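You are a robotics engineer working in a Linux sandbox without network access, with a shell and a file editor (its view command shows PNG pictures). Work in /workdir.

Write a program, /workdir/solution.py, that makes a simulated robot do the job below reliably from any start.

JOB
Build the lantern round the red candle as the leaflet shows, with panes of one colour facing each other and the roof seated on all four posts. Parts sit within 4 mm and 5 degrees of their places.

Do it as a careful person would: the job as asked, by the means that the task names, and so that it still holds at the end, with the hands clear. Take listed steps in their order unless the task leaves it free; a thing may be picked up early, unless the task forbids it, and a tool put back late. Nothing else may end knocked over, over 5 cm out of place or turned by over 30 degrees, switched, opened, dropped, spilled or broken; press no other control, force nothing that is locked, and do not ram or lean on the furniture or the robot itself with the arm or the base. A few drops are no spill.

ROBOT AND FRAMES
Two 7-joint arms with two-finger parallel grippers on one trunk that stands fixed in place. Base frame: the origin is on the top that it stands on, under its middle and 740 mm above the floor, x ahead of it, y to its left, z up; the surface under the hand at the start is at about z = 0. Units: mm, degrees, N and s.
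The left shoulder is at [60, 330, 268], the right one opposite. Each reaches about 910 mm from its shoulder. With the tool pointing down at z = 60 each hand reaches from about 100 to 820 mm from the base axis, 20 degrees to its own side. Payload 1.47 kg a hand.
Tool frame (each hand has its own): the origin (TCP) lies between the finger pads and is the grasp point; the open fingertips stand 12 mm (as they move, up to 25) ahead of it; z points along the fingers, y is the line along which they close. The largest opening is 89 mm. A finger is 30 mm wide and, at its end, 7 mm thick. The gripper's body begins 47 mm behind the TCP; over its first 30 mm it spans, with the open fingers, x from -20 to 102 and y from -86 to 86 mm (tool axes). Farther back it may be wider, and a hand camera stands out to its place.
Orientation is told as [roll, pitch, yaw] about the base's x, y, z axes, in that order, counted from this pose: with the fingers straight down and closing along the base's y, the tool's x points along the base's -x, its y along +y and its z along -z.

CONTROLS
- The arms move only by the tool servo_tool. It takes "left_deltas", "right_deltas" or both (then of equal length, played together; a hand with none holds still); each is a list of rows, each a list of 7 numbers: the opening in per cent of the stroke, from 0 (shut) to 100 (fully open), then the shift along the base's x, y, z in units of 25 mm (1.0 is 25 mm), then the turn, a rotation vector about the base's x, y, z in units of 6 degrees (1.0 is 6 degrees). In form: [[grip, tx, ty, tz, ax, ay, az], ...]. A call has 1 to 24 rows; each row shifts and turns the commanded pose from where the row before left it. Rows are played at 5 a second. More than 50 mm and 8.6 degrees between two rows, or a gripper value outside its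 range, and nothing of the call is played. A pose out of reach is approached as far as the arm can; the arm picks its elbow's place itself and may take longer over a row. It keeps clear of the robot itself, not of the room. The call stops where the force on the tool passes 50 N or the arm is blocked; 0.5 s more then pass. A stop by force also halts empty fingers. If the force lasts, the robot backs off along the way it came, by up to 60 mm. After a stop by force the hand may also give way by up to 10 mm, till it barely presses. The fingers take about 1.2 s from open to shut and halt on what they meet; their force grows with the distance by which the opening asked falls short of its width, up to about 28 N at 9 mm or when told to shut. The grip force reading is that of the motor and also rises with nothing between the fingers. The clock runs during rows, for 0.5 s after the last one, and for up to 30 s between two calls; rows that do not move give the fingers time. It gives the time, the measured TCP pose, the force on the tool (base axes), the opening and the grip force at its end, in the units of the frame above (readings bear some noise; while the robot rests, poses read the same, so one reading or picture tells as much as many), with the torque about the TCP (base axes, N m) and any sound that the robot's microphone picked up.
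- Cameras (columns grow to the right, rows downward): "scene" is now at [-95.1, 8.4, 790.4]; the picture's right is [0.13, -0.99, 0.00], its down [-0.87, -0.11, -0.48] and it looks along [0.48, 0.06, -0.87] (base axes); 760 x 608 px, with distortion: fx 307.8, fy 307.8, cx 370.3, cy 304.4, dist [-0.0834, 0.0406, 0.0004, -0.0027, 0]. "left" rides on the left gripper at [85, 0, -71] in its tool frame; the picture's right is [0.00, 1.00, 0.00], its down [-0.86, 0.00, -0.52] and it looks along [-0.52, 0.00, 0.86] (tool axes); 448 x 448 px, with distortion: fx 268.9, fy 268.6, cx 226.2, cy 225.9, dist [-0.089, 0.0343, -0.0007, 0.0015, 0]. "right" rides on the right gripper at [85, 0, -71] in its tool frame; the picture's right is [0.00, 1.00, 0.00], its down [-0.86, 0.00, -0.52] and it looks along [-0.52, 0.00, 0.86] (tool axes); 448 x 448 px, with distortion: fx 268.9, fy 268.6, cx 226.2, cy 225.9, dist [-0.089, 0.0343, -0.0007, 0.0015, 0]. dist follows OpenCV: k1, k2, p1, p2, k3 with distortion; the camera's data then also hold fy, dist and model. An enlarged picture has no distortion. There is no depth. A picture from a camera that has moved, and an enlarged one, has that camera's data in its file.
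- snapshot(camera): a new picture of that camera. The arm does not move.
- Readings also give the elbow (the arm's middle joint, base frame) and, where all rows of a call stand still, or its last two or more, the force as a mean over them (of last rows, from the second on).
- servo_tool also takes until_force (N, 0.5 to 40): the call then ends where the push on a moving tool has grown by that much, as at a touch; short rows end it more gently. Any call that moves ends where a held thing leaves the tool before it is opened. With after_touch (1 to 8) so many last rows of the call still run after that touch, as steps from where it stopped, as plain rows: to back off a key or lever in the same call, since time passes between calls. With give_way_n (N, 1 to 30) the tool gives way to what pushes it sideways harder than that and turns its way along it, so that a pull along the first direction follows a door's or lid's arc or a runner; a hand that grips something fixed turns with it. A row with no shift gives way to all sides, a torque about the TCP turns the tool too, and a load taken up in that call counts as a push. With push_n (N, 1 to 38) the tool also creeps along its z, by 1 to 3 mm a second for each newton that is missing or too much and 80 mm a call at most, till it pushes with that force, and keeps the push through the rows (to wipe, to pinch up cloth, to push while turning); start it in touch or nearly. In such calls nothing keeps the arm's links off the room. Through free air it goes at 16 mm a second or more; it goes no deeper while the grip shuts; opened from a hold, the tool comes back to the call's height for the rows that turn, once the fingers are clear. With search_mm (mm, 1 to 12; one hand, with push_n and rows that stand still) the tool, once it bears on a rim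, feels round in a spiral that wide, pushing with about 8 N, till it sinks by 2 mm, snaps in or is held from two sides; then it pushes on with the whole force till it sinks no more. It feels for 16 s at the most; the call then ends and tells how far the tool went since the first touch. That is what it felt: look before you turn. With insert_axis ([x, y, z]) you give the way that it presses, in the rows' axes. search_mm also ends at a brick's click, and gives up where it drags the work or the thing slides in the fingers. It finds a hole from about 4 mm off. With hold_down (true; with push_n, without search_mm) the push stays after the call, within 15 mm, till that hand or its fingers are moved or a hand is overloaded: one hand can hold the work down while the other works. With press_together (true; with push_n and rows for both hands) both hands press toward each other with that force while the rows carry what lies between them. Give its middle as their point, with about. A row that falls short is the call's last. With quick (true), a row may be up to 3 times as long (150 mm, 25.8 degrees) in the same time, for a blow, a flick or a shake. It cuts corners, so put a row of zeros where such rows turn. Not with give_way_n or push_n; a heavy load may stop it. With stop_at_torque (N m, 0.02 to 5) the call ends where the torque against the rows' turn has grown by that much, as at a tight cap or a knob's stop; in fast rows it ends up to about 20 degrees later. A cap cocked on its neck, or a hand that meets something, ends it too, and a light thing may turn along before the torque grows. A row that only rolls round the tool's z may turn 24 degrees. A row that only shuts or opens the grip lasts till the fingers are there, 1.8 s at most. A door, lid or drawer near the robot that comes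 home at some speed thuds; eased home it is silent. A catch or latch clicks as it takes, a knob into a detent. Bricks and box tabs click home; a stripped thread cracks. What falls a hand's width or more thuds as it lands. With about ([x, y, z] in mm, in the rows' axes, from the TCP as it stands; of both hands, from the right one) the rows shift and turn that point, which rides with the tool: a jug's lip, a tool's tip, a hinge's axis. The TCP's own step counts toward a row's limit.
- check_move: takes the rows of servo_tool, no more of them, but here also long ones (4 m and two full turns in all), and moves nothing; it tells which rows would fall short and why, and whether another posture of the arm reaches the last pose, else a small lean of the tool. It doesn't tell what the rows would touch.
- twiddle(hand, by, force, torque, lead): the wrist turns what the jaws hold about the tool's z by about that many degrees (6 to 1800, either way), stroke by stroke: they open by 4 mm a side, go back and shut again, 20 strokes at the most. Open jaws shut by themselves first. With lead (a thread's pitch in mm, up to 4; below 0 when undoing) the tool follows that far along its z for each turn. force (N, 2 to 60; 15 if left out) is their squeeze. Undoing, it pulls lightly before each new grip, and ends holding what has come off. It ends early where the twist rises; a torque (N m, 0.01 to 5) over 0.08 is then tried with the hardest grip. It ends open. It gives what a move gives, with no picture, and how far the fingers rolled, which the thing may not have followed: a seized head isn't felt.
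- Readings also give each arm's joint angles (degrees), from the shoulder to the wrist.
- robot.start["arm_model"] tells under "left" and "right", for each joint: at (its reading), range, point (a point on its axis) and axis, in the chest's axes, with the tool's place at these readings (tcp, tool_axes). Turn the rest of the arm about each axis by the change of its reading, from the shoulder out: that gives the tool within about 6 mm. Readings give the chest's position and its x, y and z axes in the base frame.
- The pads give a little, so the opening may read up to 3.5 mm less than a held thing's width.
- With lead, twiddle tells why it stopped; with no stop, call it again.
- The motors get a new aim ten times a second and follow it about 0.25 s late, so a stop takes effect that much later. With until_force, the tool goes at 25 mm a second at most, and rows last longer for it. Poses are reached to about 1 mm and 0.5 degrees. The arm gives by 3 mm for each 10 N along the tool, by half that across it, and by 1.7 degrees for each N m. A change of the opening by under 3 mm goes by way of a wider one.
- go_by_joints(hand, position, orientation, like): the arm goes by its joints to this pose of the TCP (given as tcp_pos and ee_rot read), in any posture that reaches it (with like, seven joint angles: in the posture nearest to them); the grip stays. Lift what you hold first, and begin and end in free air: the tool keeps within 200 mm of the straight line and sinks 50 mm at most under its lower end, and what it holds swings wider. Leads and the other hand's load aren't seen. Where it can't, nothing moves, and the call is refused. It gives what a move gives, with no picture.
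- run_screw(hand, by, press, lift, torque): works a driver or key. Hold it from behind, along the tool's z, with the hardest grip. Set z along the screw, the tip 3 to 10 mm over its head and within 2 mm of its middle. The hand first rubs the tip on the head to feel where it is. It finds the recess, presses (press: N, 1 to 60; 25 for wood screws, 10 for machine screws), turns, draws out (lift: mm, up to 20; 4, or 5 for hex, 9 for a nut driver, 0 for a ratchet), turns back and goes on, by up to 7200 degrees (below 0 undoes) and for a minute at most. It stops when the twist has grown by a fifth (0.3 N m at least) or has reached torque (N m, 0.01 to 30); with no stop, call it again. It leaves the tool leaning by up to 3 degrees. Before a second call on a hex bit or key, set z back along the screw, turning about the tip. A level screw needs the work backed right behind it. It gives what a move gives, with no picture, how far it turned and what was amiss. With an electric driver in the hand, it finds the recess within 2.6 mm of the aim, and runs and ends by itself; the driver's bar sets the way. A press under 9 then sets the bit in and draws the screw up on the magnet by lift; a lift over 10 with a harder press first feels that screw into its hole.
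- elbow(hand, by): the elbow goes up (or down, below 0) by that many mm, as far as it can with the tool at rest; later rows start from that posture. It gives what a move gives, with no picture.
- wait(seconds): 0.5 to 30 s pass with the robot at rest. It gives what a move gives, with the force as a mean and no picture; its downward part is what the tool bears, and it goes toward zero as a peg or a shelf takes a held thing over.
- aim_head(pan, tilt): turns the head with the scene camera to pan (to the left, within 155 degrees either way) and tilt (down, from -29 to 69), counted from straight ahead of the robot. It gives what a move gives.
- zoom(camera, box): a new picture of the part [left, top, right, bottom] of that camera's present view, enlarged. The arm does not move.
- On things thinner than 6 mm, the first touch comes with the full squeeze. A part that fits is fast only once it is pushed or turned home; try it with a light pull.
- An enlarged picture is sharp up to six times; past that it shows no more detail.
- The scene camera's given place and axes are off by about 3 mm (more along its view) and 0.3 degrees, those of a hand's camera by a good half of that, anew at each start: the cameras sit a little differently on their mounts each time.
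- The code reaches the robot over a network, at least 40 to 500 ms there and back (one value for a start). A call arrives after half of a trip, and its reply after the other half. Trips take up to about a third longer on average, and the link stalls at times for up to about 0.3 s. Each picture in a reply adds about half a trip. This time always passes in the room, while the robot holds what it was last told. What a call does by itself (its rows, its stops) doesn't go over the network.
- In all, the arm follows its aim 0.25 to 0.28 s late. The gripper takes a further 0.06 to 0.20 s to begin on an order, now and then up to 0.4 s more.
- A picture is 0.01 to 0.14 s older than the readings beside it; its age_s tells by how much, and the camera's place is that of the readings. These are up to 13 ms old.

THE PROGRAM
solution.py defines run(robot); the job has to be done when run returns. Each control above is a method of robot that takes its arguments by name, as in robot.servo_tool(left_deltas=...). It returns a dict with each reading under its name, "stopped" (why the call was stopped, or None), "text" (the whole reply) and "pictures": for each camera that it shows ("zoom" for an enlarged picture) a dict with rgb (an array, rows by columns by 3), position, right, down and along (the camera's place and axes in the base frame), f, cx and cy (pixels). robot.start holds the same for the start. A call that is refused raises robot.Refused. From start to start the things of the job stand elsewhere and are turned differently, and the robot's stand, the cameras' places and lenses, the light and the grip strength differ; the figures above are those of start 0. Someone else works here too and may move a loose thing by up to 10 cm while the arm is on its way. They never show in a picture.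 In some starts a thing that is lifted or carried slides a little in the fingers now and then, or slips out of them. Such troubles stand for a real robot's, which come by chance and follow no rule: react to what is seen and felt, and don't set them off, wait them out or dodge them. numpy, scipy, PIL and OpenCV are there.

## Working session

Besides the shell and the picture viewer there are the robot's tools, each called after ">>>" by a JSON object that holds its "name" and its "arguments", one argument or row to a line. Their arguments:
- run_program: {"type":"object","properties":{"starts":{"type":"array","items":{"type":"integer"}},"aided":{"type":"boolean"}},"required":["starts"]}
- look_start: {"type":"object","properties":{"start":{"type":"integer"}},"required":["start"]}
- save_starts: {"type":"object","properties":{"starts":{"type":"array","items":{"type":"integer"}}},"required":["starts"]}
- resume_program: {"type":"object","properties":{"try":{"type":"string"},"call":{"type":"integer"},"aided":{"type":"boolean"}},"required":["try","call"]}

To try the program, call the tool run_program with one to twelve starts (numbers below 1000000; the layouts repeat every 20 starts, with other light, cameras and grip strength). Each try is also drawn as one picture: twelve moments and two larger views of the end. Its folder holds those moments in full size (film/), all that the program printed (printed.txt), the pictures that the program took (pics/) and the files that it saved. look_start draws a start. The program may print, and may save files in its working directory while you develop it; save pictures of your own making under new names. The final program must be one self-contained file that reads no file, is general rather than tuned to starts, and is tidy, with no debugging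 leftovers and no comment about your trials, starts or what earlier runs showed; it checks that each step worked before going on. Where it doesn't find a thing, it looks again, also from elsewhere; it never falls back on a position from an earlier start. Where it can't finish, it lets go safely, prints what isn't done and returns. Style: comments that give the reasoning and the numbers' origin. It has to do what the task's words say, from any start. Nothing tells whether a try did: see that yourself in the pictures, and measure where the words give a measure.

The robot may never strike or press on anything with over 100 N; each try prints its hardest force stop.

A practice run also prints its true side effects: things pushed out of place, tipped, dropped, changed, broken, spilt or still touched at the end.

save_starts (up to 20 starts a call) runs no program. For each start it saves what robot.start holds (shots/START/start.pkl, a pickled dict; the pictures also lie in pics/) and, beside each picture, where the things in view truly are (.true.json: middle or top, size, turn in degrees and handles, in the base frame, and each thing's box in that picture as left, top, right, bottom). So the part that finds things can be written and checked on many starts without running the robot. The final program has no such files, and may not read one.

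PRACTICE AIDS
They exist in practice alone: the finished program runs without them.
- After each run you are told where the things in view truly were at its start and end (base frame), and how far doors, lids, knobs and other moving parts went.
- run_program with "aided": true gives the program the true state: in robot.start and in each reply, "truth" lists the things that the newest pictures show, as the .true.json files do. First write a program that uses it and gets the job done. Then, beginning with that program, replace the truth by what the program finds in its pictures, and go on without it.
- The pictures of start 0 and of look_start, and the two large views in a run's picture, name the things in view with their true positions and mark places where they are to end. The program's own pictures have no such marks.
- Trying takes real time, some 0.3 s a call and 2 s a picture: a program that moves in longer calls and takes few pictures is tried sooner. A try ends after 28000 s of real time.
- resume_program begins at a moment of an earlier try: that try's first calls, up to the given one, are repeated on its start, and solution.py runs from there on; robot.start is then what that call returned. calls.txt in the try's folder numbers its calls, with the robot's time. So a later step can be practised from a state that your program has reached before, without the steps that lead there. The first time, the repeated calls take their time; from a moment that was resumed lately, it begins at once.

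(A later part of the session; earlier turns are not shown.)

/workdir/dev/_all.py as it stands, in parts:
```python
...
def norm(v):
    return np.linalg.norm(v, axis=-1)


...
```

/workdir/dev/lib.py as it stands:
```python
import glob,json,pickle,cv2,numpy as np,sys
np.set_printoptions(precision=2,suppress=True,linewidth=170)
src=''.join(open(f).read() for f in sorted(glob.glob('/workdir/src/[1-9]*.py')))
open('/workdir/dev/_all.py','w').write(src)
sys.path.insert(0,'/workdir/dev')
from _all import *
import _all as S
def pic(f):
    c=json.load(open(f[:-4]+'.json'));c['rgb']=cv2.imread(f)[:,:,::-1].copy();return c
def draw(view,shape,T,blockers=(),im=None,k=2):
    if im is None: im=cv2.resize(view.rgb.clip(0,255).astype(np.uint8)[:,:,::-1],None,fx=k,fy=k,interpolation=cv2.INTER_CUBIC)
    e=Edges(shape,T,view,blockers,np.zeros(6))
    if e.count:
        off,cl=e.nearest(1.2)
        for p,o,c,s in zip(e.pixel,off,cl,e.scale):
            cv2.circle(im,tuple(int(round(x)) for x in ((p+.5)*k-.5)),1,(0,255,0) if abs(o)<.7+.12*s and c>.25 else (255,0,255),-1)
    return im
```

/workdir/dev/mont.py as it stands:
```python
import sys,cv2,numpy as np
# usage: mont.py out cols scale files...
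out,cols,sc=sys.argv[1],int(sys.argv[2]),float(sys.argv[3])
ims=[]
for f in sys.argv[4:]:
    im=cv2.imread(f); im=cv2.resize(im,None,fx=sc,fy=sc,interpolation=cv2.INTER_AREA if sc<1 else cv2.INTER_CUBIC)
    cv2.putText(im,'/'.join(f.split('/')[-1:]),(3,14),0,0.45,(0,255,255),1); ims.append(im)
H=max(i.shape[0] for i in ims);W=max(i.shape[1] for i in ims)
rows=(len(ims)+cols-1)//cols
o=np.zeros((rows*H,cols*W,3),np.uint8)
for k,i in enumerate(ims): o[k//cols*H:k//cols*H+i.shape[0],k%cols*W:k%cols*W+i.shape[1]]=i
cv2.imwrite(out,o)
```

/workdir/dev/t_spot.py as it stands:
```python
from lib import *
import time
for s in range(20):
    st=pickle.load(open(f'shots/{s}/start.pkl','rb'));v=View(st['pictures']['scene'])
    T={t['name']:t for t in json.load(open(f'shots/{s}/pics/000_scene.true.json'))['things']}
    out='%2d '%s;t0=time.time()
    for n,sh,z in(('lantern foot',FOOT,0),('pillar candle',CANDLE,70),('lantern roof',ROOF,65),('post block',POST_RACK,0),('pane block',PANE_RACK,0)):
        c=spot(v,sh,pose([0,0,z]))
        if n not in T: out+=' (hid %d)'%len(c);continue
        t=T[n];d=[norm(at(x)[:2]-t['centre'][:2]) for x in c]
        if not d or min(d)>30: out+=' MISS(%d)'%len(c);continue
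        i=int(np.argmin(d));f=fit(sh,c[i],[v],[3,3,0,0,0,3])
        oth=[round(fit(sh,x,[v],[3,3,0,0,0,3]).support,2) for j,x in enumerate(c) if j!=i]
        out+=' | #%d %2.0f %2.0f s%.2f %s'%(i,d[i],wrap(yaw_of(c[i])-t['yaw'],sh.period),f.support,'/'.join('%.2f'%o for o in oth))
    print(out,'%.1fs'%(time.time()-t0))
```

```bash
cd /workdir; time python3 dev/t_spot.py | tail -32
```

```text
 0  | #0  8  0 s0.86 0.12/0.25/0.12/0.26 | #0 11  0 s0.99  | #0 12  0 s0.79 0.31/0.44 | #0 10 -2 s0.82 0.56/0.40 | #0  8 -0 s0.91 0.52/0.30 7.8s
 1  | #0  5 -0 s0.85 0.15/0.25/0.16/0.05/0.06/0.27/0.17/0.13/0.13/0.02/0.25 | #0  6  0 s0.99  | #0  2  0 s0.85 0.29/0.31 | #0  7  0 s0.81 0.51/0.32 | #0  1 -0 s0.79 0.50/0.26 8.0s
 2  | #0  2  1 s0.90 0.25/0.14/0.11/0.17/0.24/0.12/0.11/0.27/0.07/0.13/0.13 | #0  9 -0 s0.99  | #0  9  0 s0.79 0.29 | #0  2  2 s0.85 0.53/0.33 | #0  7 -0 s0.85 0.52/0.34 6.2s
 3  | #0  7  0 s0.90 0.29/0.32/0.19/0.17/0.16/0.34/0.13/0.14/0.16/0.13/0.13/0.08/0.11/0.05/0.11 | #0  2  0 s0.99  | #0  1  3 s0.51 0.33 | #0  5 -0 s0.94 0.51/0.15 | #0  5 -0 s0.88 0.55 6.4s
 4  | #0  3  0 s0.92 0.27/0.18/0.17/0.18/0.13/0.15/0.13/0.09 | #0  2  0 s0.89  (hid 1) | #0  7 -0 s0.72 0.22/0.52 | #2  7  1 s0.48 0.51/0.24 6.3s
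 5  | #0  3  1 s0.99 0.14/0.09/0.19/0.18/0.12/0.07/0.25/0.14 | #0  5  0 s0.99  | #0  6  4 s0.79 0.33 | #0  6  0 s0.89 0.55/0.27 | #0  5 -2 s0.88 0.52/0.21 8.0s
 6  | #0  3  2 s0.86 0.13/0.17/0.26/0.08/0.18/0.27/0.10/0.13/0.16/0.14/0.17 | #0  2  0 s0.99  | #0  3 -2 s0.68 0.33/0.33 | #0  4 -0 s0.92 0.54/0.35 | #0  6  0 s0.71 0.58/0.28 6.3s
 7  | #0  2  1 s0.89 0.30/0.17/0.12/0.10 | #0  2  0 s0.99  | #0  2  4 s0.74 0.21/0.30 | #0  1 -0 s0.94 0.26/0.54 | #0  1  0 s0.87 0.58/0.28 4.0s
 8  | #0  8  0 s0.95 0.13/0.24/0.08/0.10/0.13/0.13/0.04/0.14 | #0 10  0 s0.99  | #0 12  0 s0.70 0.21/0.30 | #0 12  0 s0.84 0.54/0.51/0.32/0.34 | #0 11  0 s0.87 0.54 8.3s
 9  | #0 13 -0 s0.87 0.24/0.16/0.21/0.27/0.17/0.09/0.13/0.11/0.16 | #0 15 -0 s0.99  | #0 13  3 s0.76 0.20 | #0 14  0 s0.86 0.53/0.27 | #0 16 -1 s0.73 0.52/0.21 5.1s
10  | #0  5 -0 s0.95 0.24/0.26/0.11/0.14/0.30/0.11/0.05/0.10/0.07/0.06 | #0 12  0 s0.99  | #0  5 -4 s0.82 0.42 | #0 13 -1 s0.76 0.55/0.39 | #0 10 -2 s0.91 0.55/0.38 6.4s
11  | #0  2 -1 s0.85 0.15/0.26/0.27/0.07/0.06/0.17 | #0  6  0 s0.99  | #0  2 -6 s0.73 0.44/0.35 | #0  8  0 s0.80 0.30/0.51 | #0  4 -2 s0.85 0.53/0.28 7.5s
12  | #0  6 -0 s0.99 0.13/0.24/0.19/0.17/0.01/0.02/0.13/0.02/0.08/0.03 | #0  8  0 s0.99  | #0  5  5 s0.81 0.27/0.30 | #0 10 -0 s0.75 0.52/0.25 | #0  7 -0 s0.79 0.52/0.20 7.1s
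13  | #0  3  1 s0.85 0.34/0.09/0.12/0.12/0.17/0.20/0.17/0.05/0.11/0.03/0.15 | #0  1  0 s0.97  | #0  5 -2 s0.77 0.24 | #0  3 -0 s0.87 0.54/0.27 | #0  2  0 s0.87 0.56/0.26 7.7s
14  | #0  1  0 s0.93 0.16/0.23/0.34/0.21/0.19/0.08/0.13/0.23 | #0  2 -0 s0.99  | #0  4  4 s0.80 0.19 | #0  1 -0 s0.93 0.31/0.54 | #0  3 -1 s0.87 0.57/0.25 5.1s
15  | #0  5  1 s0.99 0.13/0.16/0.16/0.26/0.13/0.31/0.25/0.12 | #0 11  0 s0.99  | #0  8 -2 s0.80 0.36/0.42 | #0 10  0 s0.85 0.52/0.22 | #0  9 -0 s0.87 0.56/0.21 7.7s
16  | #0  4  2 s0.94 0.11/0.10/0.24/0.31/0.13/0.02/0.15 | #0  7 -0 s0.99  | #0  6 -2 s0.82 0.38/0.39 | #0  7 -0 s0.85 0.52/0.32 | #0  3  0 s0.89 0.53/0.33 7.3s
17  | #0  3  1 s0.94 0.20/0.25/0.14/0.07/0.14/0.02/0.01 | #0  4  0 s0.99  | #0  7 -1 s0.71 0.21/0.25 | #0  5  0 s0.91 0.52/0.27 | #0  4  0 s0.85 0.57/0.18 5.4s
18  | #0  4  0 s0.90 0.32/0.29/0.22/0.10/0.06/0.04/0.12/0.14/0.33/0.07/0.00/0.16/0.22 | #0  7 -0 s0.99  | #0  5 -1 s0.83 0.25 | #0  7  0 s0.91 0.53/0.32 | #0  3 -0 s0.80 0.53/0.23 6.4s
19  | #0  2  0 s0.95 0.17/0.13/0.12/0.26/0.05/0.18/0.20 | #0  4 -0 s0.76  | #0  3 -2 s0.66 0.31/0.24 | #0  4 -0 s0.86 0.28/0.51 | #0  3  0 s0.86 0.54/0.24 3.6s
real	2m13.250s
user	2m36.699s
sys	0m5.879s
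```

>>> {"name": "run_program", "arguments": {
  "starts": [11,1,3]
}}

```text
start 11: the program ran to its end; ended at 415 s after 271 calls; force stops 0; side effects: none; picture: runs/012_start11/film.png
truly, at the start (base frame, mm): lantern foot middle [342.0, 32.0, 12.0], turned 77.0 degrees; pillar candle middle [210.0, 29.0, 40.0], turned -71.0 degrees; grooved post middle [432.0, 367.0, 83.0], turned 71.0 degrees; grooved post middle [414.0, 315.0, 83.0], turned 161.0 degrees; grooved post middle [397.0, 263.0, 83.0], turned -19.0 degrees; grooved post middle [379.0, 211.0, 83.0], turned 161.0 degrees; amber pane middle [462.0, -178.0, 68.0], turned -3.0 degrees; frosted pane middle [460.0, -222.0, 68.0], turned -3.0 degrees; amber pane middle [456.0, -310.0, 68.0], turned -3.0 degrees; frosted pane middle [458.0, -262.0, 68.0], turned -3.0 degrees; lantern roof middle [196.0, -191.0, 33.0], turned -54.0 degrees; pane block middle [459.0, -242.0, 15.0], turned -93.0 degrees; post block middle [405.0, 289.0, 15.0], turned -109.0 degrees; leaflet middle [601.0, 82.0, 133.0], turned -91.0 degrees; wooden lid middle [638.0, 420.0, 79.0], turned -96.0 degrees; candle middle [638.0, 420.0, 40.0], turned -96.0 degrees
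truly, at the end (base frame, mm): lantern foot middle [342.0, 32.0, 12.0], turned 77.0 degrees; pillar candle middle [341.0, 32.0, 56.0], turned -71.0 degrees; grooved post middle [305.0, 90.0, 83.0], turned -103.0 degrees; grooved post middle [378.0, -26.0, 83.0], turned 77.0 degrees; grooved post middle [284.0, -4.0, 83.0], turned -13.0 degrees; grooved post middle [399.0, 68.0, 83.0], turned 167.0 degrees; amber pane middle [462.0, -178.0, 68.0], turned -3.0 degrees; frosted pane middle [460.0, -222.0, 68.0], turned -3.0 degrees; amber pane middle [456.0, -310.0, 68.0], turned -3.0 degrees; frosted pane middle [458.0, -262.0, 68.0], turned -3.0 degrees; lantern roof middle [196.0, -191.0, 33.0], turned -54.0 degrees; pane block middle [459.0, -242.0, 15.0], turned -93.0 degrees; leaflet middle [601.0, 82.0, 133.0], turned -91.0 degrees; post block middle [405.0, 289.0, 15.0], turned -109.0 degrees; wooden lid middle [638.0, 420.0, 79.0], turned -96.0 degrees
  File "solution.py", line 1305, in place_pane
    self.take(arm, PANE, plan.pick, sight)
    ~~~~~~~~~^^^^^^^^^^^^^^^^^^^^^^^^^^^^^
  File "solution.py", line 1068, in take
    part = sight()
  File "solution.py", line 1302, in sight
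    self.refresh(arm, PANE_RACK)
    ~~~~~~~~~~~~^^^^^^^^^^^^^^^^
  File "solution.py", line 980, in refresh
    raise Moved(shape)
<run_path>.Moved: the pane block isn't where it was

[271   415] END

start 1: the program ran to its end; ended at 305 s after 220 calls; force stops 0; side effects: none; picture: runs/012_start1/film.png
truly, at the start (base frame, mm): lantern foot middle [238.0, -70.0, 12.0], turned -34.0 degrees; pillar candle middle [258.0, 91.0, 40.0], turned 104.0 degrees; grooved post middle [416.0, 308.0, 83.0], turned 95.0 degrees; grooved post middle [421.0, 254.0, 83.0], turned -175.0 degrees; grooved post middle [426.0, 199.0, 83.0], turned 5.0 degrees; grooved post middle [431.0, 144.0, 83.0], turned -175.0 degrees; amber pane middle [430.0, -264.0, 68.0], turned 5.0 degrees; frosted pane middle [434.0, -308.0, 68.0], turned 5.0 degrees; amber pane middle [442.0, -396.0, 68.0], turned 5.0 degrees; frosted pane middle [438.0, -348.0, 68.0], turned 5.0 degrees; lantern roof middle [213.0, -287.0, 33.0], turned 56.0 degrees; pane block middle [436.0, -328.0, 15.0], turned -85.0 degrees; post block middle [424.0, 226.0, 15.0], turned -85.0 degrees; leaflet middle [623.0, -19.0, 133.0], turned -93.0 degrees; wooden lid middle [638.0, 370.0, 79.0], turned -96.0 degrees
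truly, at the end (base frame, mm): lantern foot middle [238.0, -70.0, 12.0], turned -34.0 degrees; pillar candle middle [237.0, -70.0, 56.0], turned 104.0 degrees; grooved post middle [251.0, -136.0, 83.0], turned 56.0 degrees; grooved post middle [224.0, -3.0, 83.0], turned -124.0 degrees; grooved post middle [171.0, -83.0, 83.0], turned -34.0 degrees; grooved post middle [304.0, -57.0, 83.0], turned 146.0 degrees; amber pane middle [430.0, -264.0, 68.0], turned 5.0 degrees; frosted pane middle [434.0, -308.0, 68.0], turned 5.0 degrees; amber pane middle [442.0, -396.0, 68.0], turned 5.0 degrees; frosted pane middle [438.0, -348.0, 68.0], turned 5.0 degrees; lantern roof middle [213.0, -287.0, 33.0], turned 56.0 degrees; pane block middle [436.0, -328.0, 15.0], turned -85.0 degrees; leaflet middle [623.0, -19.0, 133.0], turned -93.0 degrees; wooden lid middle [638.0, 370.0, 79.0], turned -96.0 degrees
  File "solution.py", line 1392, in build
    self.place_pane(colour, [s for s in range(4) if s not in self.panes])
    ~~~~~~~~~~~~~~~^^^^^^^^^^^^^^^^^^^^^^^^^^^^^^^^^^^^^^^^^^^^^^^^^^^^^^
  File "solution.py", line 1456, in g
    r = f(s, *a, **k)
  File "solution.py", line 1288, in place_pane
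    self.refresh(arm, PANE_RACK, 5)
    ~~~~~~~~~~~~^^^^^^^^^^^^^^^^^^^
  File "solution.py", line 980, in refresh
    raise Moved(shape)
<run_path>.Moved: the pane block isn't where it was

[220   305] END

start 3: the program ran to its end; ended at 106 s after 78 calls; force stops 0; side effects: none; picture: runs/012_start3/film.png
truly, at the start (base frame, mm): lantern foot middle [413.0, 142.0, 12.0], turned -2.0 degrees; pillar candle middle [266.0, 159.0, 40.0], turned 131.0 degrees; grooved post middle [361.0, 465.0, 83.0], turned 109.0 degrees; grooved post middle [379.0, 413.0, 83.0], turned -161.0 degrees; grooved post middle [397.0, 361.0, 83.0], turned 19.0 degrees; grooved post middle [416.0, 309.0, 83.0], turned -161.0 degrees; amber pane middle [452.0, -109.0, 68.0], turned -1.0 degrees; frosted pane middle [451.0, -153.0, 68.0], turned -1.0 degrees; amber pane middle [449.0, -241.0, 68.0], turned -1.0 degrees; frosted pane middle [450.0, -194.0, 68.0], turned -1.0 degrees; lantern roof middle [194.0, 5.0, 33.0], turned -150.0 degrees; pane block middle [451.0, -173.0, 15.0], turned -91.0 degrees; leaflet middle [632.0, 111.0, 133.0], turned -90.0 degrees; post block middle [388.0, 387.0, 15.0], turned -71.0 degrees; wooden lid middle [638.0, 520.0, 79.0], turned -96.0 degrees
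truly, at the end (base frame, mm): lantern foot middle [413.0, 142.0, 12.0], turned -2.0 degrees; pillar candle middle [413.0, 142.0, 56.0], turned 131.0 degrees; grooved post middle [361.0, 465.0, 83.0], turned 109.0 degrees; grooved post middle [379.0, 413.0, 83.0], turned -161.0 degrees; grooved post middle [397.0, 361.0, 83.0], turned 19.0 degrees; grooved post middle [416.0, 309.0, 83.0], turned -161.0 degrees; amber pane middle [452.0, -109.0, 68.0], turned -1.0 degrees; frosted pane middle [451.0, -153.0, 68.0], turned -1.0 degrees; amber pane middle [449.0, -241.0, 68.0], turned -1.0 degrees; frosted pane middle [450.0, -194.0, 68.0], turned -1.0 degrees; lantern roof middle [194.0, 5.0, 33.0], turned -150.0 degrees; post block middle [388.0, 387.0, 15.0], turned -71.0 degrees; wooden lid middle [638.0, 520.0, 79.0], turned -96.0 degrees; leaflet middle [632.0, 111.0, 133.0], turned -90.0 degrees; candle middle [638.0, 520.0, 40.0], turned -96.0 degrees; wooden lid middle [663.0, 615.0, 79.0], turned -82.0 degrees
  File "solution.py", line 1390, in build
    self.place_post()
    ~~~~~~~~~~~~~~~^^
  File "solution.py", line 1456, in g
    r = f(s, *a, **k)
  File "solution.py", line 1236, in place_post
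    self.refresh(arm, POST_RACK, 5)
    ~~~~~~~~~~~~^^^^^^^^^^^^^^^^^^^
  File "solution.py", line 980, in refresh
    raise Moved(shape)
<run_path>.Moved: the post block isn't where it was

[ 78   105] END
```

```bash
cd /workdir; for r in 012_start1 012_start11 012_start3; do echo == $r; sed -n '/place_candle/,$p' runs/$r/log.txt | grep '^\[' | grep -v "sight_post\|refresh foot\|sight_foot\|refresh candle\|plan" | cut -c1-130 | tail -42; done; cd runs;  python3 ../dev/mont.py ../dev/a.png 3 1 $(ls 012_start1/fit_* | tail -1) $(ls 012_start11/fit_* | tail -1) $(ls 012_start3/fit_* | tail -1)
```

```text
== 012_start1
[ 67    89]   felt [0.09 0.   7.76]
[ 68    89]   fit check_hold candle s0.98 n92 d [ 0.96  1.34  0.12 -0.12  1.06 -0.  ] at [237.9 -67.7 101. ] -7.4
[ 68    89]   hold [ 1.21  1.2   7.88 -0.05  1.07 -7.37] w 49.8
[ 72    94]   enter True [ 0.59  0.42 -2.7 ] F [ 1.1 -0.7 -1.6]
[ 73    97]   let go candle top at [236.87 -68.63  86.5 ] on foot [ 0.17  0.05 86.5 ] tilt 0.2 F [-0.1  0.2 -0.2]
[ 75   100] >> place_post
[ 78   103]   fit refresh post block s0.69 n172 d [-0.94 -3.39  0.    0.   -0.    0.48] at [422.2 227.4   0. ] 95.2
[ 95   129]   felt [0.42 0.   2.92]
[ 97   129]   fit check_hold post s0.96 n113 d [ 1.25  0.53  0.    0.2  -0.03  0.07] at [301.1 -56.1 181.4] 146.4
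[ 97   129]   hold [-0.1   1.25  2.92  0.03  0.2   0.07] w 17.9
[100   134]   miss [0.24 0.09] z -1.28 aim [0. 0.]
[103   137]   miss [-0.39  0.23] z -1.08 aim [-0.3 -0.1]
[106   141]   enter True [ 0.13 -0.11 -3.98] F [-0.2 -0.3 -0.3]
[108   145]   let go post top at [303.2  -55.08 157.81] on foot [ 48.74 -47.76 157.81] tilt 0.4 F [-0.1 -0.5  0.6]
[110   148] >> place_post
[113   151]   fit refresh post block s0.77 n116 d [ 0.08 -0.45  0.   -0.   -0.    0.17] at [422.6 227.5   0. ] 95.4
[131   180]   felt [ 0.54  0.   16.02]
[133   180]   fit check_hold post s0.88 n124 d [-1.75 -0.5   0.12  0.03 -0.    0.16] at [168.3 -81.6 181.1] -33.3
[133   180]   hold [ 0.04  1.75 16.14 -0.   -0.03  0.16] w 17.8
[137   184]   miss [0.27 0.3 ] z -0.47 aim [0. 0.]
[140   188]   miss [-1.28 -0.97] z -0.87 aim [-0.2 -0.2]
[143   191]   miss [-0.37 -0.37] z -1.47 aim [-0.2 -0.2]
[146   194]   miss [ 1.03 -0.31] z 0.13 aim [ 0.2 -0.2]
[149   198]   enter True [-0.7   0.26 -3.57] F [-0.4  0.6  0. ]
[151   202]   let go post top at [170.23 -81.39 158.13] on foot [-47.7   48.2  158.13] tilt 0.2 F [0.4 0.7 2.3]
[153   206] >> place_post
[156   209]   fit refresh post block s0.86 n96 d [ 0.54 -0.84  0.   -0.   -0.    0.07] at [423.4 228.1   0. ] 95.5
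[174   237]   felt [-0.42  0.   15.26]
[176   237]   fit check_hold post s0.89 n127 d [ 0.52 -0.21  0.07  0.23  0.21 -0.08] at [221.9  -2.3 180.4] -124.0
[176   237]   hold [-0.21  0.52 15.33 -0.21  0.23 -0.08] w 17.8
[181   243]   enter True [-0.11  0.28 -3.47] F [-1.3  0.   0.1]
[183   247]   let go post top at [223.19  -2.89 158.13] on foot [ 47.8   48.36 158.13] tilt 0.3 F [ 0.3  0.2 -0.5]
[185   251] >> place_post
[188   254]   fit refresh post block s0.88 n84 d [-0.63  0.36  0.    0.   -0.   -0.18] at [423.1 227.5   0. ] 95.3
[206   284]   felt [ 0.74  0.   15.5 ]
[208   284]   fit check_hold post s0.95 n124 d [-0.04  1.19  0.06 -0.17  0.05 -0.04] at [ 247.9 -133.   180.2] 56.4
[208   284]   hold [ 0.7   1.19 15.55 -0.17  0.05 -0.04] w 18.0
[212   290]   enter True [ 0.1  -0.54 -4.34] F [-1.   0.3 -1. ]
[213   293]   let go post top at [ 249.99 -136.16  158.06] on foot [-48.57 -48.77 158.06] tilt 0.2 F [-0.4 -0.3  0.8]
[215   297] >> place_pane amber [0, 1, 2, 3]
[220   305]   fit refresh pane block s0.53 n116 d [-2.66 -5.92  0.    0.    0.    0.31] at [ 435.3 -327.7    0. ] 95.2
[220   305] END
== 012_start11
[145   217]   miss [1.02 0.07] z -0.06 aim [0.4 0.1]
[148   222]   miss [-1.01  0.42] z 0.04 aim [-0.5 -0.2]
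[151   226]   miss [-0.62 -0.59] z -0.06 aim [-0.3 -0.2]
[154   229]   miss [0.52 0.59] z 0.04 aim [0.3 0.2]
[157   233]   miss [-0.36 -0.15] z -0.06 aim [ 0.1 -0.2]
[160   237]   miss [ 0.9  -1.76] z -0.46 aim [ 0.6 -0.5]
[163   241]   miss [ 0.56 -0.14] z -0.06 aim [ 0.6 -0.4]
[166   244]   miss [ 0.43 -0.48] z -0.06 aim [ 0.6 -0.8]
[167   246]   enter False [ 0.33 -0.5   3.14] F [ 0.3 -0.3  0.8]
[171   254]   felt [ 0.26 -0.28 16.56]
[173   254]   fit check_hold post s0.87 n125 d [ 0.53 -0.74  0.15  1.18  0.1  -0.04] at [285.4  -5.3 181.1] -12.6
[173   254]   hold [-0.47 -0.82 16.73  0.16  0.27  0.09] w 18.0
[178   261]   miss [ 0.74 -0.32] z -0.77 aim [0. 0.]
[181   265]   miss [-1.38  0.43] z -0.07 aim [-0.1  0. ]
[184   270]   enter True [ 0.24  0.08 -4.07] F [-0.2 -0.5  0.6]
[185   273]   let go post top at [284.62  -4.69 158.03] on foot [-48.53  47.94 158.03] tilt 0.1 F [0.4 1.8 0.7]
[187   277] >> place_post
[190   282]   fit refresh post block s0.92 n85 d [ 0.77  0.05  0.    0.   -0.   -0.02] at [405.6 288.7   0. ] 71.5
[208   319]   felt [ 0.24  0.   15.37]
[210   319]   fit check_hold post s0.82 n125 d [ 0.54 -1.22  0.04  0.2   0.2   0.01] at [379.  -25.1 183.1] 77.2
[210   319]   hold [-0.98 -0.54 15.41  0.2  -0.2   0.01] w 17.7
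[214   325]   miss [-0.25 -0.14] z -0.58 aim [0. 0.]
[217   329]   miss [ 0.82 -0.05] z -1.38 aim [0.3 0.1]
[220   333]   miss [-0.17  0.39] z -0.68 aim [0.  0.3]
[223   337]   enter True [ 0.48 -0.33 -3.08] F [ 0.3  0.  -0.4]
[225   342]   let go post top at [377.68 -25.75 158.12] on foot [-48.14 -47.69 158.12] tilt 0.1 F [-0.3  1.2  0.4]
[227   345] >> place_post
[230   349]   fit refresh post block s0.67 n172 d [-0.59  0.51 -0.    0.   -0.    0.07] at [404.9 288.3  -0. ] 71.5
[248   385]   felt [ 1.04  0.   15.84]
[250   385]   fit check_hold post s0.92 n133 d [-0.39  0.31  0.06  0.01 -0.45  0.1 ] at [306.5  89.  181. ] -102.7
[250   385]   hold [ 1.42 -0.31 15.91 -0.01  0.45  0.1 ] w 18.1
[253   390]   miss [ 0.32 -0.15] z -0.89 aim [0. 0.]
[256   394]   enter True [-0.1  -0.14 -4.09] F [ 0.   0.3 -0.6]
[257   398]   let go post top at [305.81  89.86 158.01] on foot [ 49.21  48.08 158.01] tilt 0.3 F [ 0.5 -1.1  0.5]
[259   402] >> place_pane amber [0, 1, 2, 3]
[264   409]   fit refresh pane block s0.82 n116 d [ 0.18 -0.92  0.    0.    0.    0.19] at [ 459.5 -242.1    0. ] 87.6
[265   409]   fit sight_pane pane s0.82 n156 d [-0.11  2.21  0.29  1.33 -0.13  0.06] at [ 456.7 -311.5  128.1] 177.6
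[265   409]   fit sight_pane pane s0.56 n156 d [-0.4   3.44  0.21  0.62 -0.19 -0.14] at [ 457.1 -308.5  128.2] 177.4
[265   409]   fit sight_pane pane s0.51 n156 d [-0.93  2.61  0.09  1.37 -0.41 -0.11] at [ 457.8 -303.5  128.1] 177.4
[269   413]   fit refresh pane block s0.62 n164 d [-0.29  0.53  0.    0.   -0.   -0.3 ] at [ 459.  -242.4    0. ] 87.3
[271   415]   fit refresh pane block s0.54 n164 d [-0.07 -0.29  0.    0.   -0.    0.27] at [ 459.3 -242.5    0. ] 87.5
[271   415] END
== 012_start3
[ 50    60] >> place_candle
[ 67    92]   felt [-0.15  0.    7.79]
[ 68    92]   fit check_hold candle s0.90 n104 d [ 0.9   0.25 -0.02 -0.61  0.29  0.  ] at [414.2 141.  101.2] 1.1
[ 68    92]   hold [  0.71  -0.37   7.77  -0.48   0.48 -38.69] w 50.0
[ 72    97]   enter True [ 0.2   0.5  -4.53] F [ 0.6  0.3 -1.3]
[ 73    99]   let go candle top at [413.18 141.83  86.17] on foot [ 0.29  0.83 86.17] tilt 0.4 F [ 0.2 -0.8 -0.1]
[ 75   103] >> place_post
[ 78   105]   fit refresh post block s0.51 n172 d [ 0.33 -5.22  0.   -0.   -0.    0.4 ] at [388.1 385.9   0. ] 109.4
[ 78   105] END
```

View /workdir/dev/a.png

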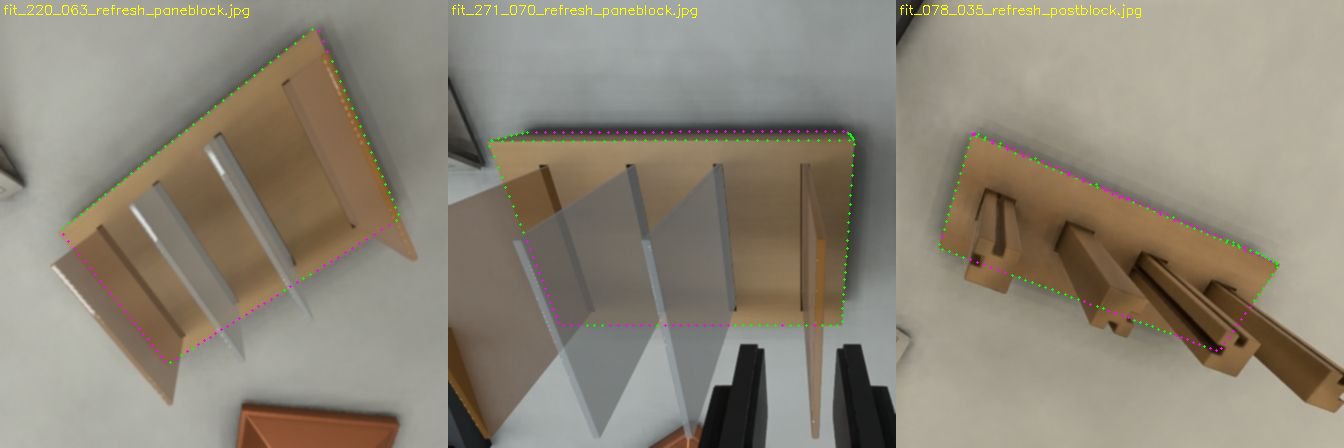

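```bash
cd /workdir && sed -n 178,187p runs/012_start11/calls.txt; cat > solution.py <<'E'
import numpy as np
np.set_printoptions(precision=2,suppress=True,linewidth=160)
def run(robot):
    s=robot.start; p0=np.array(s['left_tcp_pos']); cur=p0.copy(); print(p0,s['left_ee_rot'])
    a=np.radians(s['left_ee_rot'][2]); ex=np.array([np.cos(a),np.sin(a),0]); ey=np.array([-ex[1],ex[0],0]); Z=np.array([0,0,1.])
    rim=p0+4.07*Z
    def go(p,st,**k):
        nonlocal cur
        d=p-cur; n=int(np.ceil(max(np.linalg.norm(d)/st,1)))
        r=robot.servo_tool(left_deltas=[[0,*(d/25/n),0,0,0]]*n,**k)
        q=np.array(r['left_tcp_pos']); cur=q if r['stopped'] else p+0.6*(q-p)
        return r,np.array([(q-rim)@ex,(q-rim)@ey,(q-rim)[2]])
    for off in [(0,0),(.5,0),(1,0),(1.5,0),(0,.7),(0,1.2),(-.7,0),(-1.2,0),(0,-.7),(0,-1.2),(.7,.7),(-.7,-.7)]:
        o=off[0]*ex+off[1]*ey
        go(cur*[1,1,0]+Z*(rim[2]+3),3); go(rim+o+2.5*Z,3)
        out='%s '%(off,)
        for f in (2.5,6,12):
            r,e=go(cur*[1,1,0]+Z*(rim[2]-(4 if f<3 else 7)),1,until_force=f)
            out+=' | f%.0f %s %s F%s'%(f,'T' if r['stopped'] else '-',e,np.array(r['left_contact_force']))
            if e[2]<-2.8: break
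        print(out)
    for off in [(1.2,0),(0,1.5),(-1.5,-1),(2.5,1)]:
        o=off[0]*ex+off[1]*ey
        go(cur*[1,1,0]+Z*(rim[2]+(22 if e[2]<-3 else 3)),3); go(rim+o+1.5*Z,3)
        r=robot.servo_tool(left_deltas=[[0,0,0,0,0,0,0]]*3,push_n=6,search_mm=3)
        q=np.array(r['left_tcp_pos']);cur=q;e=np.array([(q-rim)@ex,(q-rim)@ey,(q-rim)[2]])
        print('search',off,e,r['t'],r['stopped'],r['text'][:300].replace('\n',' '))
E
```

```text
178 261.4 s servo_tool
179 262.4 s servo_tool
180 263.4 s servo_tool
181 265.3 s servo_tool
182 266.3 s servo_tool
183 267.3 s servo_tool
184 269.5 s servo_tool
185 273.4 s servo_tool
186 275.3 s servo_tool
187 277.3 s servo_tool
```

>>> {"name": "resume_program", "arguments": {
  "try": "012_start11",
  "call": 184
}}

```text
start 11: the program ran to its end; ended at 436 s after 67 calls; force stops 0; side effects: ln post2 is still touched; picture: runs/013_start11/film.png
truly, at the start (base frame, mm): lantern foot middle [342.0, 32.0, 12.0], turned 77.0 degrees; pillar candle middle [210.0, 29.0, 40.0], turned -71.0 degrees; grooved post middle [432.0, 367.0, 83.0], turned 71.0 degrees; grooved post middle [414.0, 315.0, 83.0], turned 161.0 degrees; grooved post middle [397.0, 263.0, 83.0], turned -19.0 degrees; grooved post middle [379.0, 211.0, 83.0], turned 161.0 degrees; amber pane middle [462.0, -178.0, 68.0], turned -3.0 degrees; frosted pane middle [460.0, -222.0, 68.0], turned -3.0 degrees; amber pane middle [456.0, -310.0, 68.0], turned -3.0 degrees; frosted pane middle [458.0, -262.0, 68.0], turned -3.0 degrees; lantern roof middle [196.0, -191.0, 33.0], turned -54.0 degrees; pane block middle [459.0, -242.0, 15.0], turned -93.0 degrees; post block middle [405.0, 289.0, 15.0], turned -109.0 degrees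; leaflet middle [601.0, 82.0, 133.0], turned -91.0 degrees; wooden lid middle [638.0, 420.0, 79.0], turned -96.0 degrees; candle middle [638.0, 420.0, 40.0], turned -96.0 degrees
truly, at the end (base frame, mm): lantern foot middle [342.0, 32.0, 12.0], turned 77.0 degrees; pillar candle middle [342.0, 31.0, 56.0], turned -71.0 degrees; grooved post middle [432.0, 367.0, 83.0], turned 71.0 degrees; grooved post middle [414.0, 315.0, 83.0], turned 161.0 degrees; grooved post middle [286.0, -2.0, 83.0], turned -13.0 degrees; grooved post middle [399.0, 68.0, 83.0], turned 167.0 degrees; amber pane middle [462.0, -178.0, 68.0], turned -3.0 degrees; frosted pane middle [460.0, -222.0, 68.0], turned -3.0 degrees; amber pane middle [456.0, -310.0, 68.0], turned -3.0 degrees; frosted pane middle [458.0, -262.0, 68.0], turned -3.0 degrees; lantern roof middle [196.0, -191.0, 33.0], turned -54.0 degrees; leaflet middle [601.0, 82.0, 133.0], turned -91.0 degrees; pane block middle [459.0, -242.0, 15.0], turned -93.0 degrees; post block middle [405.0, 289.0, 15.0], turned -109.0 degrees
 -7.47] F[ 2.1  0.4 -0.4]
(-0.7, 0)  | f2 T [-1.61 -0.58 -0.37] F[0.4 0.1 0.9] | f6 T [-0.81 -0.5  -1.37] F[ 0.2  0.6 -0.3] | f12 - [-1.58 -0.27 -1.57] F[-0.3  0.9  9.7]
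(-1.2, 0)  | f2 T [-1.25  0.53 -1.67] F[-0.6  0.5 -1.2] | f6 - [-0.82  0.01 -6.77] F[-0.3 -0.3 -1.6]
(0, -0.7)  | f2 T [-0.25 -0.68 -1.47] F[-0.6  0.   0.1] | f6 T [-0.55 -0.74 -1.47] F[0.2 0.9 0.1] | f12 - [-0.66 -0.26 -6.67] F[ 0.4 -0.2 -0.7]
(0, -1.2)  | f2 T [ 1.06 -1.91 -0.37] F[0.  0.4 0.8] | f6 T [ 0.92 -1.74 -0.27] F[-0.3  0.4  0.3] | f12 T [ 0.2  -1.29 -0.77] F[-1.1  0.8  0.8]
(0.7, 0.7)  | f2 T [ 0.52  0.84 -0.67] F[-0.4 -0.3  0.5] | f6 T [ 0.28  0.58 -0.77] F[ 0.  -0.1  0.4] | f12 - [ 0.1   0.02 -0.97] F[-2.7  1.3  7.7]
(-0.7, -0.7)  | f2 T [-1.53 -0.05 -1.17] F[ 0.9 -0.4 -0.2] | f6 T [-1.3  -1.02 -1.57] F[-0.8 -0.1  0.4] | f12 - [-0.61 -0.04 -7.87] F[-0.4 -1.7 -1. ]
search (1.2, 0) [ -1.06   0.58 -16.97] 376.4 stopped in row 3 (left hand): it sank and bears again, or is held from two sides; the commanded pose is now the measured one t: 376.4 left_tcp_pos: [283.3, -4.3, 143.5] left_ee_rot: [-0.6, 0.3, 77.3] left_contact_force: [-0.4, 1.2, 1.2] left_mean force: [-0.29, 0.31, 4.59] left_wrist_torque: [0.05, 0.04, 0.03] left_gripper_width: 17.9 left_finger_force: 28.1 left_joint angles: [32.0, -7.1, 24.1, 139.2, 3.7, 46.7, -49.2] l
search (0, 1.5) [  1.08   1.07 -17.87] 401.0 None t: 401.0 left_tcp_pos: [283.3, -2.1, 142.6] left_ee_rot: [-0.8, 0.6, 76.7] left_contact_force: [-0.3, -0.4, 7.1] left_mean force: [-0.92, 0.62, 5.09] left_wrist_torque: [-0.05, 0.14, 0.02] left_gripper_width: 17.9 left_finger_force: 28.5 left_joint angles: [32.1, -7.6, 23.9, 140.0, 4.2, 46.0, -50.3]
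search (-1.5, -1) [-3.08  0.   -2.87] 424.3 None t: 424.3 left_tcp_pos: [283.4, -6.4, 157.6] left_ee_rot: [-0.9, 0.1, 77.1] left_contact_force: [0.2, 0.5, 5.3] left_mean force: [-0.93, 0.63, 5.6] left_wrist_torque: [0.0, 0.04, 0.04] left_gripper_width: 17.9 left_finger_force: 27.9 left_joint angles: [32.3, -8.3, 24.0, 137.8, 3.8, 49.1, -49.3] left
search (2.5, 1) [  4.04  -2.35 -18.87] 435.4 stopped in row 3 (left hand): it sank and bears again, or is held from two sides; the commanded pose is now the measured one t: 435.4 left_tcp_pos: [287.3, -0.0, 141.6] left_ee_rot: [0.5, 0.1, 77.4] left_contact_force: [-0.4, -0.4, 0.5] left_mean force: [-0.95, 0.23, 4.4] left_wrist_torque: [0.01, 0.02, 0.04] left_gripper_width: 17.9 left_finger_force: 27.9 left_joint angles: [31.8, -6.4, 23.3, 138.7, 4.0, 47.6, -50.3] le
```

```bash
cd /workdir; cut -c1-220 runs/013_start11/printed.txt | head -16; ls -la --time-style=full-iso runs/013_start11 | head
```

```text
[284.1  -3.4 156.4] [-0.1, -0.2, 76.9]
(0, 0)  | f2 - [-0.19 -0.05 -2.57] F[ 0.   0.4 -0.4] | f6 - [-0.04 -0.73 -7.77] F[ 0.1 -0.8 -0.3]
(0.5, 0)  | f2 - [-0.12  0.07 -4.27] F[0.1 0.9 0. ]
(1, 0)  | f2 T [ 1.06 -0.16 -1.47] F[-0.3 -1.   0.3] | f6 - [ 1.31  0.1  -6.27] F[-0.7 -0.6  0.2]
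(1.5, 0)  | f2 T [ 1.47 -0.58 -1.47] F[-0.7 -0.3  0.5] | f6 T [ 1.57 -0.56 -1.57] F[-0.2 -0.3  0.8] | f12 - [ 1.4  -0.29 -7.37] F[ 0.  -1.4 -1.1]
(0, 0.7)  | f2 T [-0.17  1.19 -0.47] F[-0.5 -0.8  0.1] | f6 T [ 0.08  0.53 -0.57] F[-0.8  0.9  0.5] | f12 - [ 0.69  0.57 -8.17] F[-0.4  0.7 -1. ]
(0, 1.2)  | f2 T [-0.32  0.95 -0.57] F[-0.2 -0.5  1.7] | f6 T [ 0.04  0.73 -1.07] F[ 0.3 -0.4 -0.1] | f12 - [ 0.06  1.96 -7.47] F[ 2.1  0.4 -0.4]
(-0.7, 0)  | f2 T [-1.61 -0.58 -0.37] F[0.4 0.1 0.9] | f6 T [-0.81 -0.5  -1.37] F[ 0.2  0.6 -0.3] | f12 - [-1.58 -0.27 -1.57] F[-0.3  0.9  9.7]
(-1.2, 0)  | f2 T [-1.25  0.53 -1.67] F[-0.6  0.5 -1.2] | f6 - [-0.82  0.01 -6.77] F[-0.3 -0.3 -1.6]
(0, -0.7)  | f2 T [-0.25 -0.68 -1.47] F[-0.6  0.   0.1] | f6 T [-0.55 -0.74 -1.47] F[0.2 0.9 0.1] | f12 - [-0.66 -0.26 -6.67] F[ 0.4 -0.2 -0.7]
(0, -1.2)  | f2 T [ 1.06 -1.91 -0.37] F[0.  0.4 0.8] | f6 T [ 0.92 -1.74 -0.27] F[-0.3  0.4  0.3] | f12 T [ 0.2  -1.29 -0.77] F[-1.1  0.8  0.8]
(0.7, 0.7)  | f2 T [ 0.52  0.84 -0.67] F[-0.4 -0.3  0.5] | f6 T [ 0.28  0.58 -0.77] F[ 0.  -0.1  0.4] | f12 - [ 0.1   0.02 -0.97] F[-2.7  1.3  7.7]
(-0.7, -0.7)  | f2 T [-1.53 -0.05 -1.17] F[ 0.9 -0.4 -0.2] | f6 T [-1.3  -1.02 -1.57] F[-0.8 -0.1  0.4] | f12 - [-0.61 -0.04 -7.87] F[-0.4 -1.7 -1. ]
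search (1.2, 0) [ -1.06   0.58 -16.97] 376.4 stopped in row 3 (left hand): it sank and bears again, or is held from two sides; the commanded pose is now the measured one t: 376.4 left_tcp_pos: [283.3, -4.3, 143.5] left_e
search (0, 1.5) [  1.08   1.07 -17.87] 401.0 None t: 401.0 left_tcp_pos: [283.3, -2.1, 142.6] left_ee_rot: [-0.8, 0.6, 76.7] left_contact_force: [-0.3, -0.4, 7.1] left_mean force: [-0.92, 0.62, 5.09] left_wrist_torque: [
search (-1.5, -1) [-3.08  0.   -2.87] 424.3 None t: 424.3 left_tcp_pos: [283.4, -6.4, 157.6] left_ee_rot: [-0.9, 0.1, 77.1] left_contact_force: [0.2, 0.5, 5.3] left_mean force: [-0.93, 0.63, 5.6] left_wrist_torque: [0.0,
total 1072
drwxr-xr-x  3 agent agent    4096 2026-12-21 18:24:16.507376197 +0000 .
drwxr-xr-x 20 agent agent    4096 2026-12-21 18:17:01.471350337 +0000 ..
-rw-r--r--  1 agent agent    5341 1970-01-01 00:00:00.000000000 +0000 calls.txt
drwxr-xr-x  2 agent agent    4096 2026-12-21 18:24:16.395376190 +0000 film
-rw-r--r--  1 agent agent 1066020 1970-01-01 00:00:00.000000000 +0000 film.png
-rw-r--r--  1 agent agent    3199 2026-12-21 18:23:45.663374363 +0000 printed.txt
-rw-r--r--  1 agent agent    1554 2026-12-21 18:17:01.477493189 +0000 solution.py
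```

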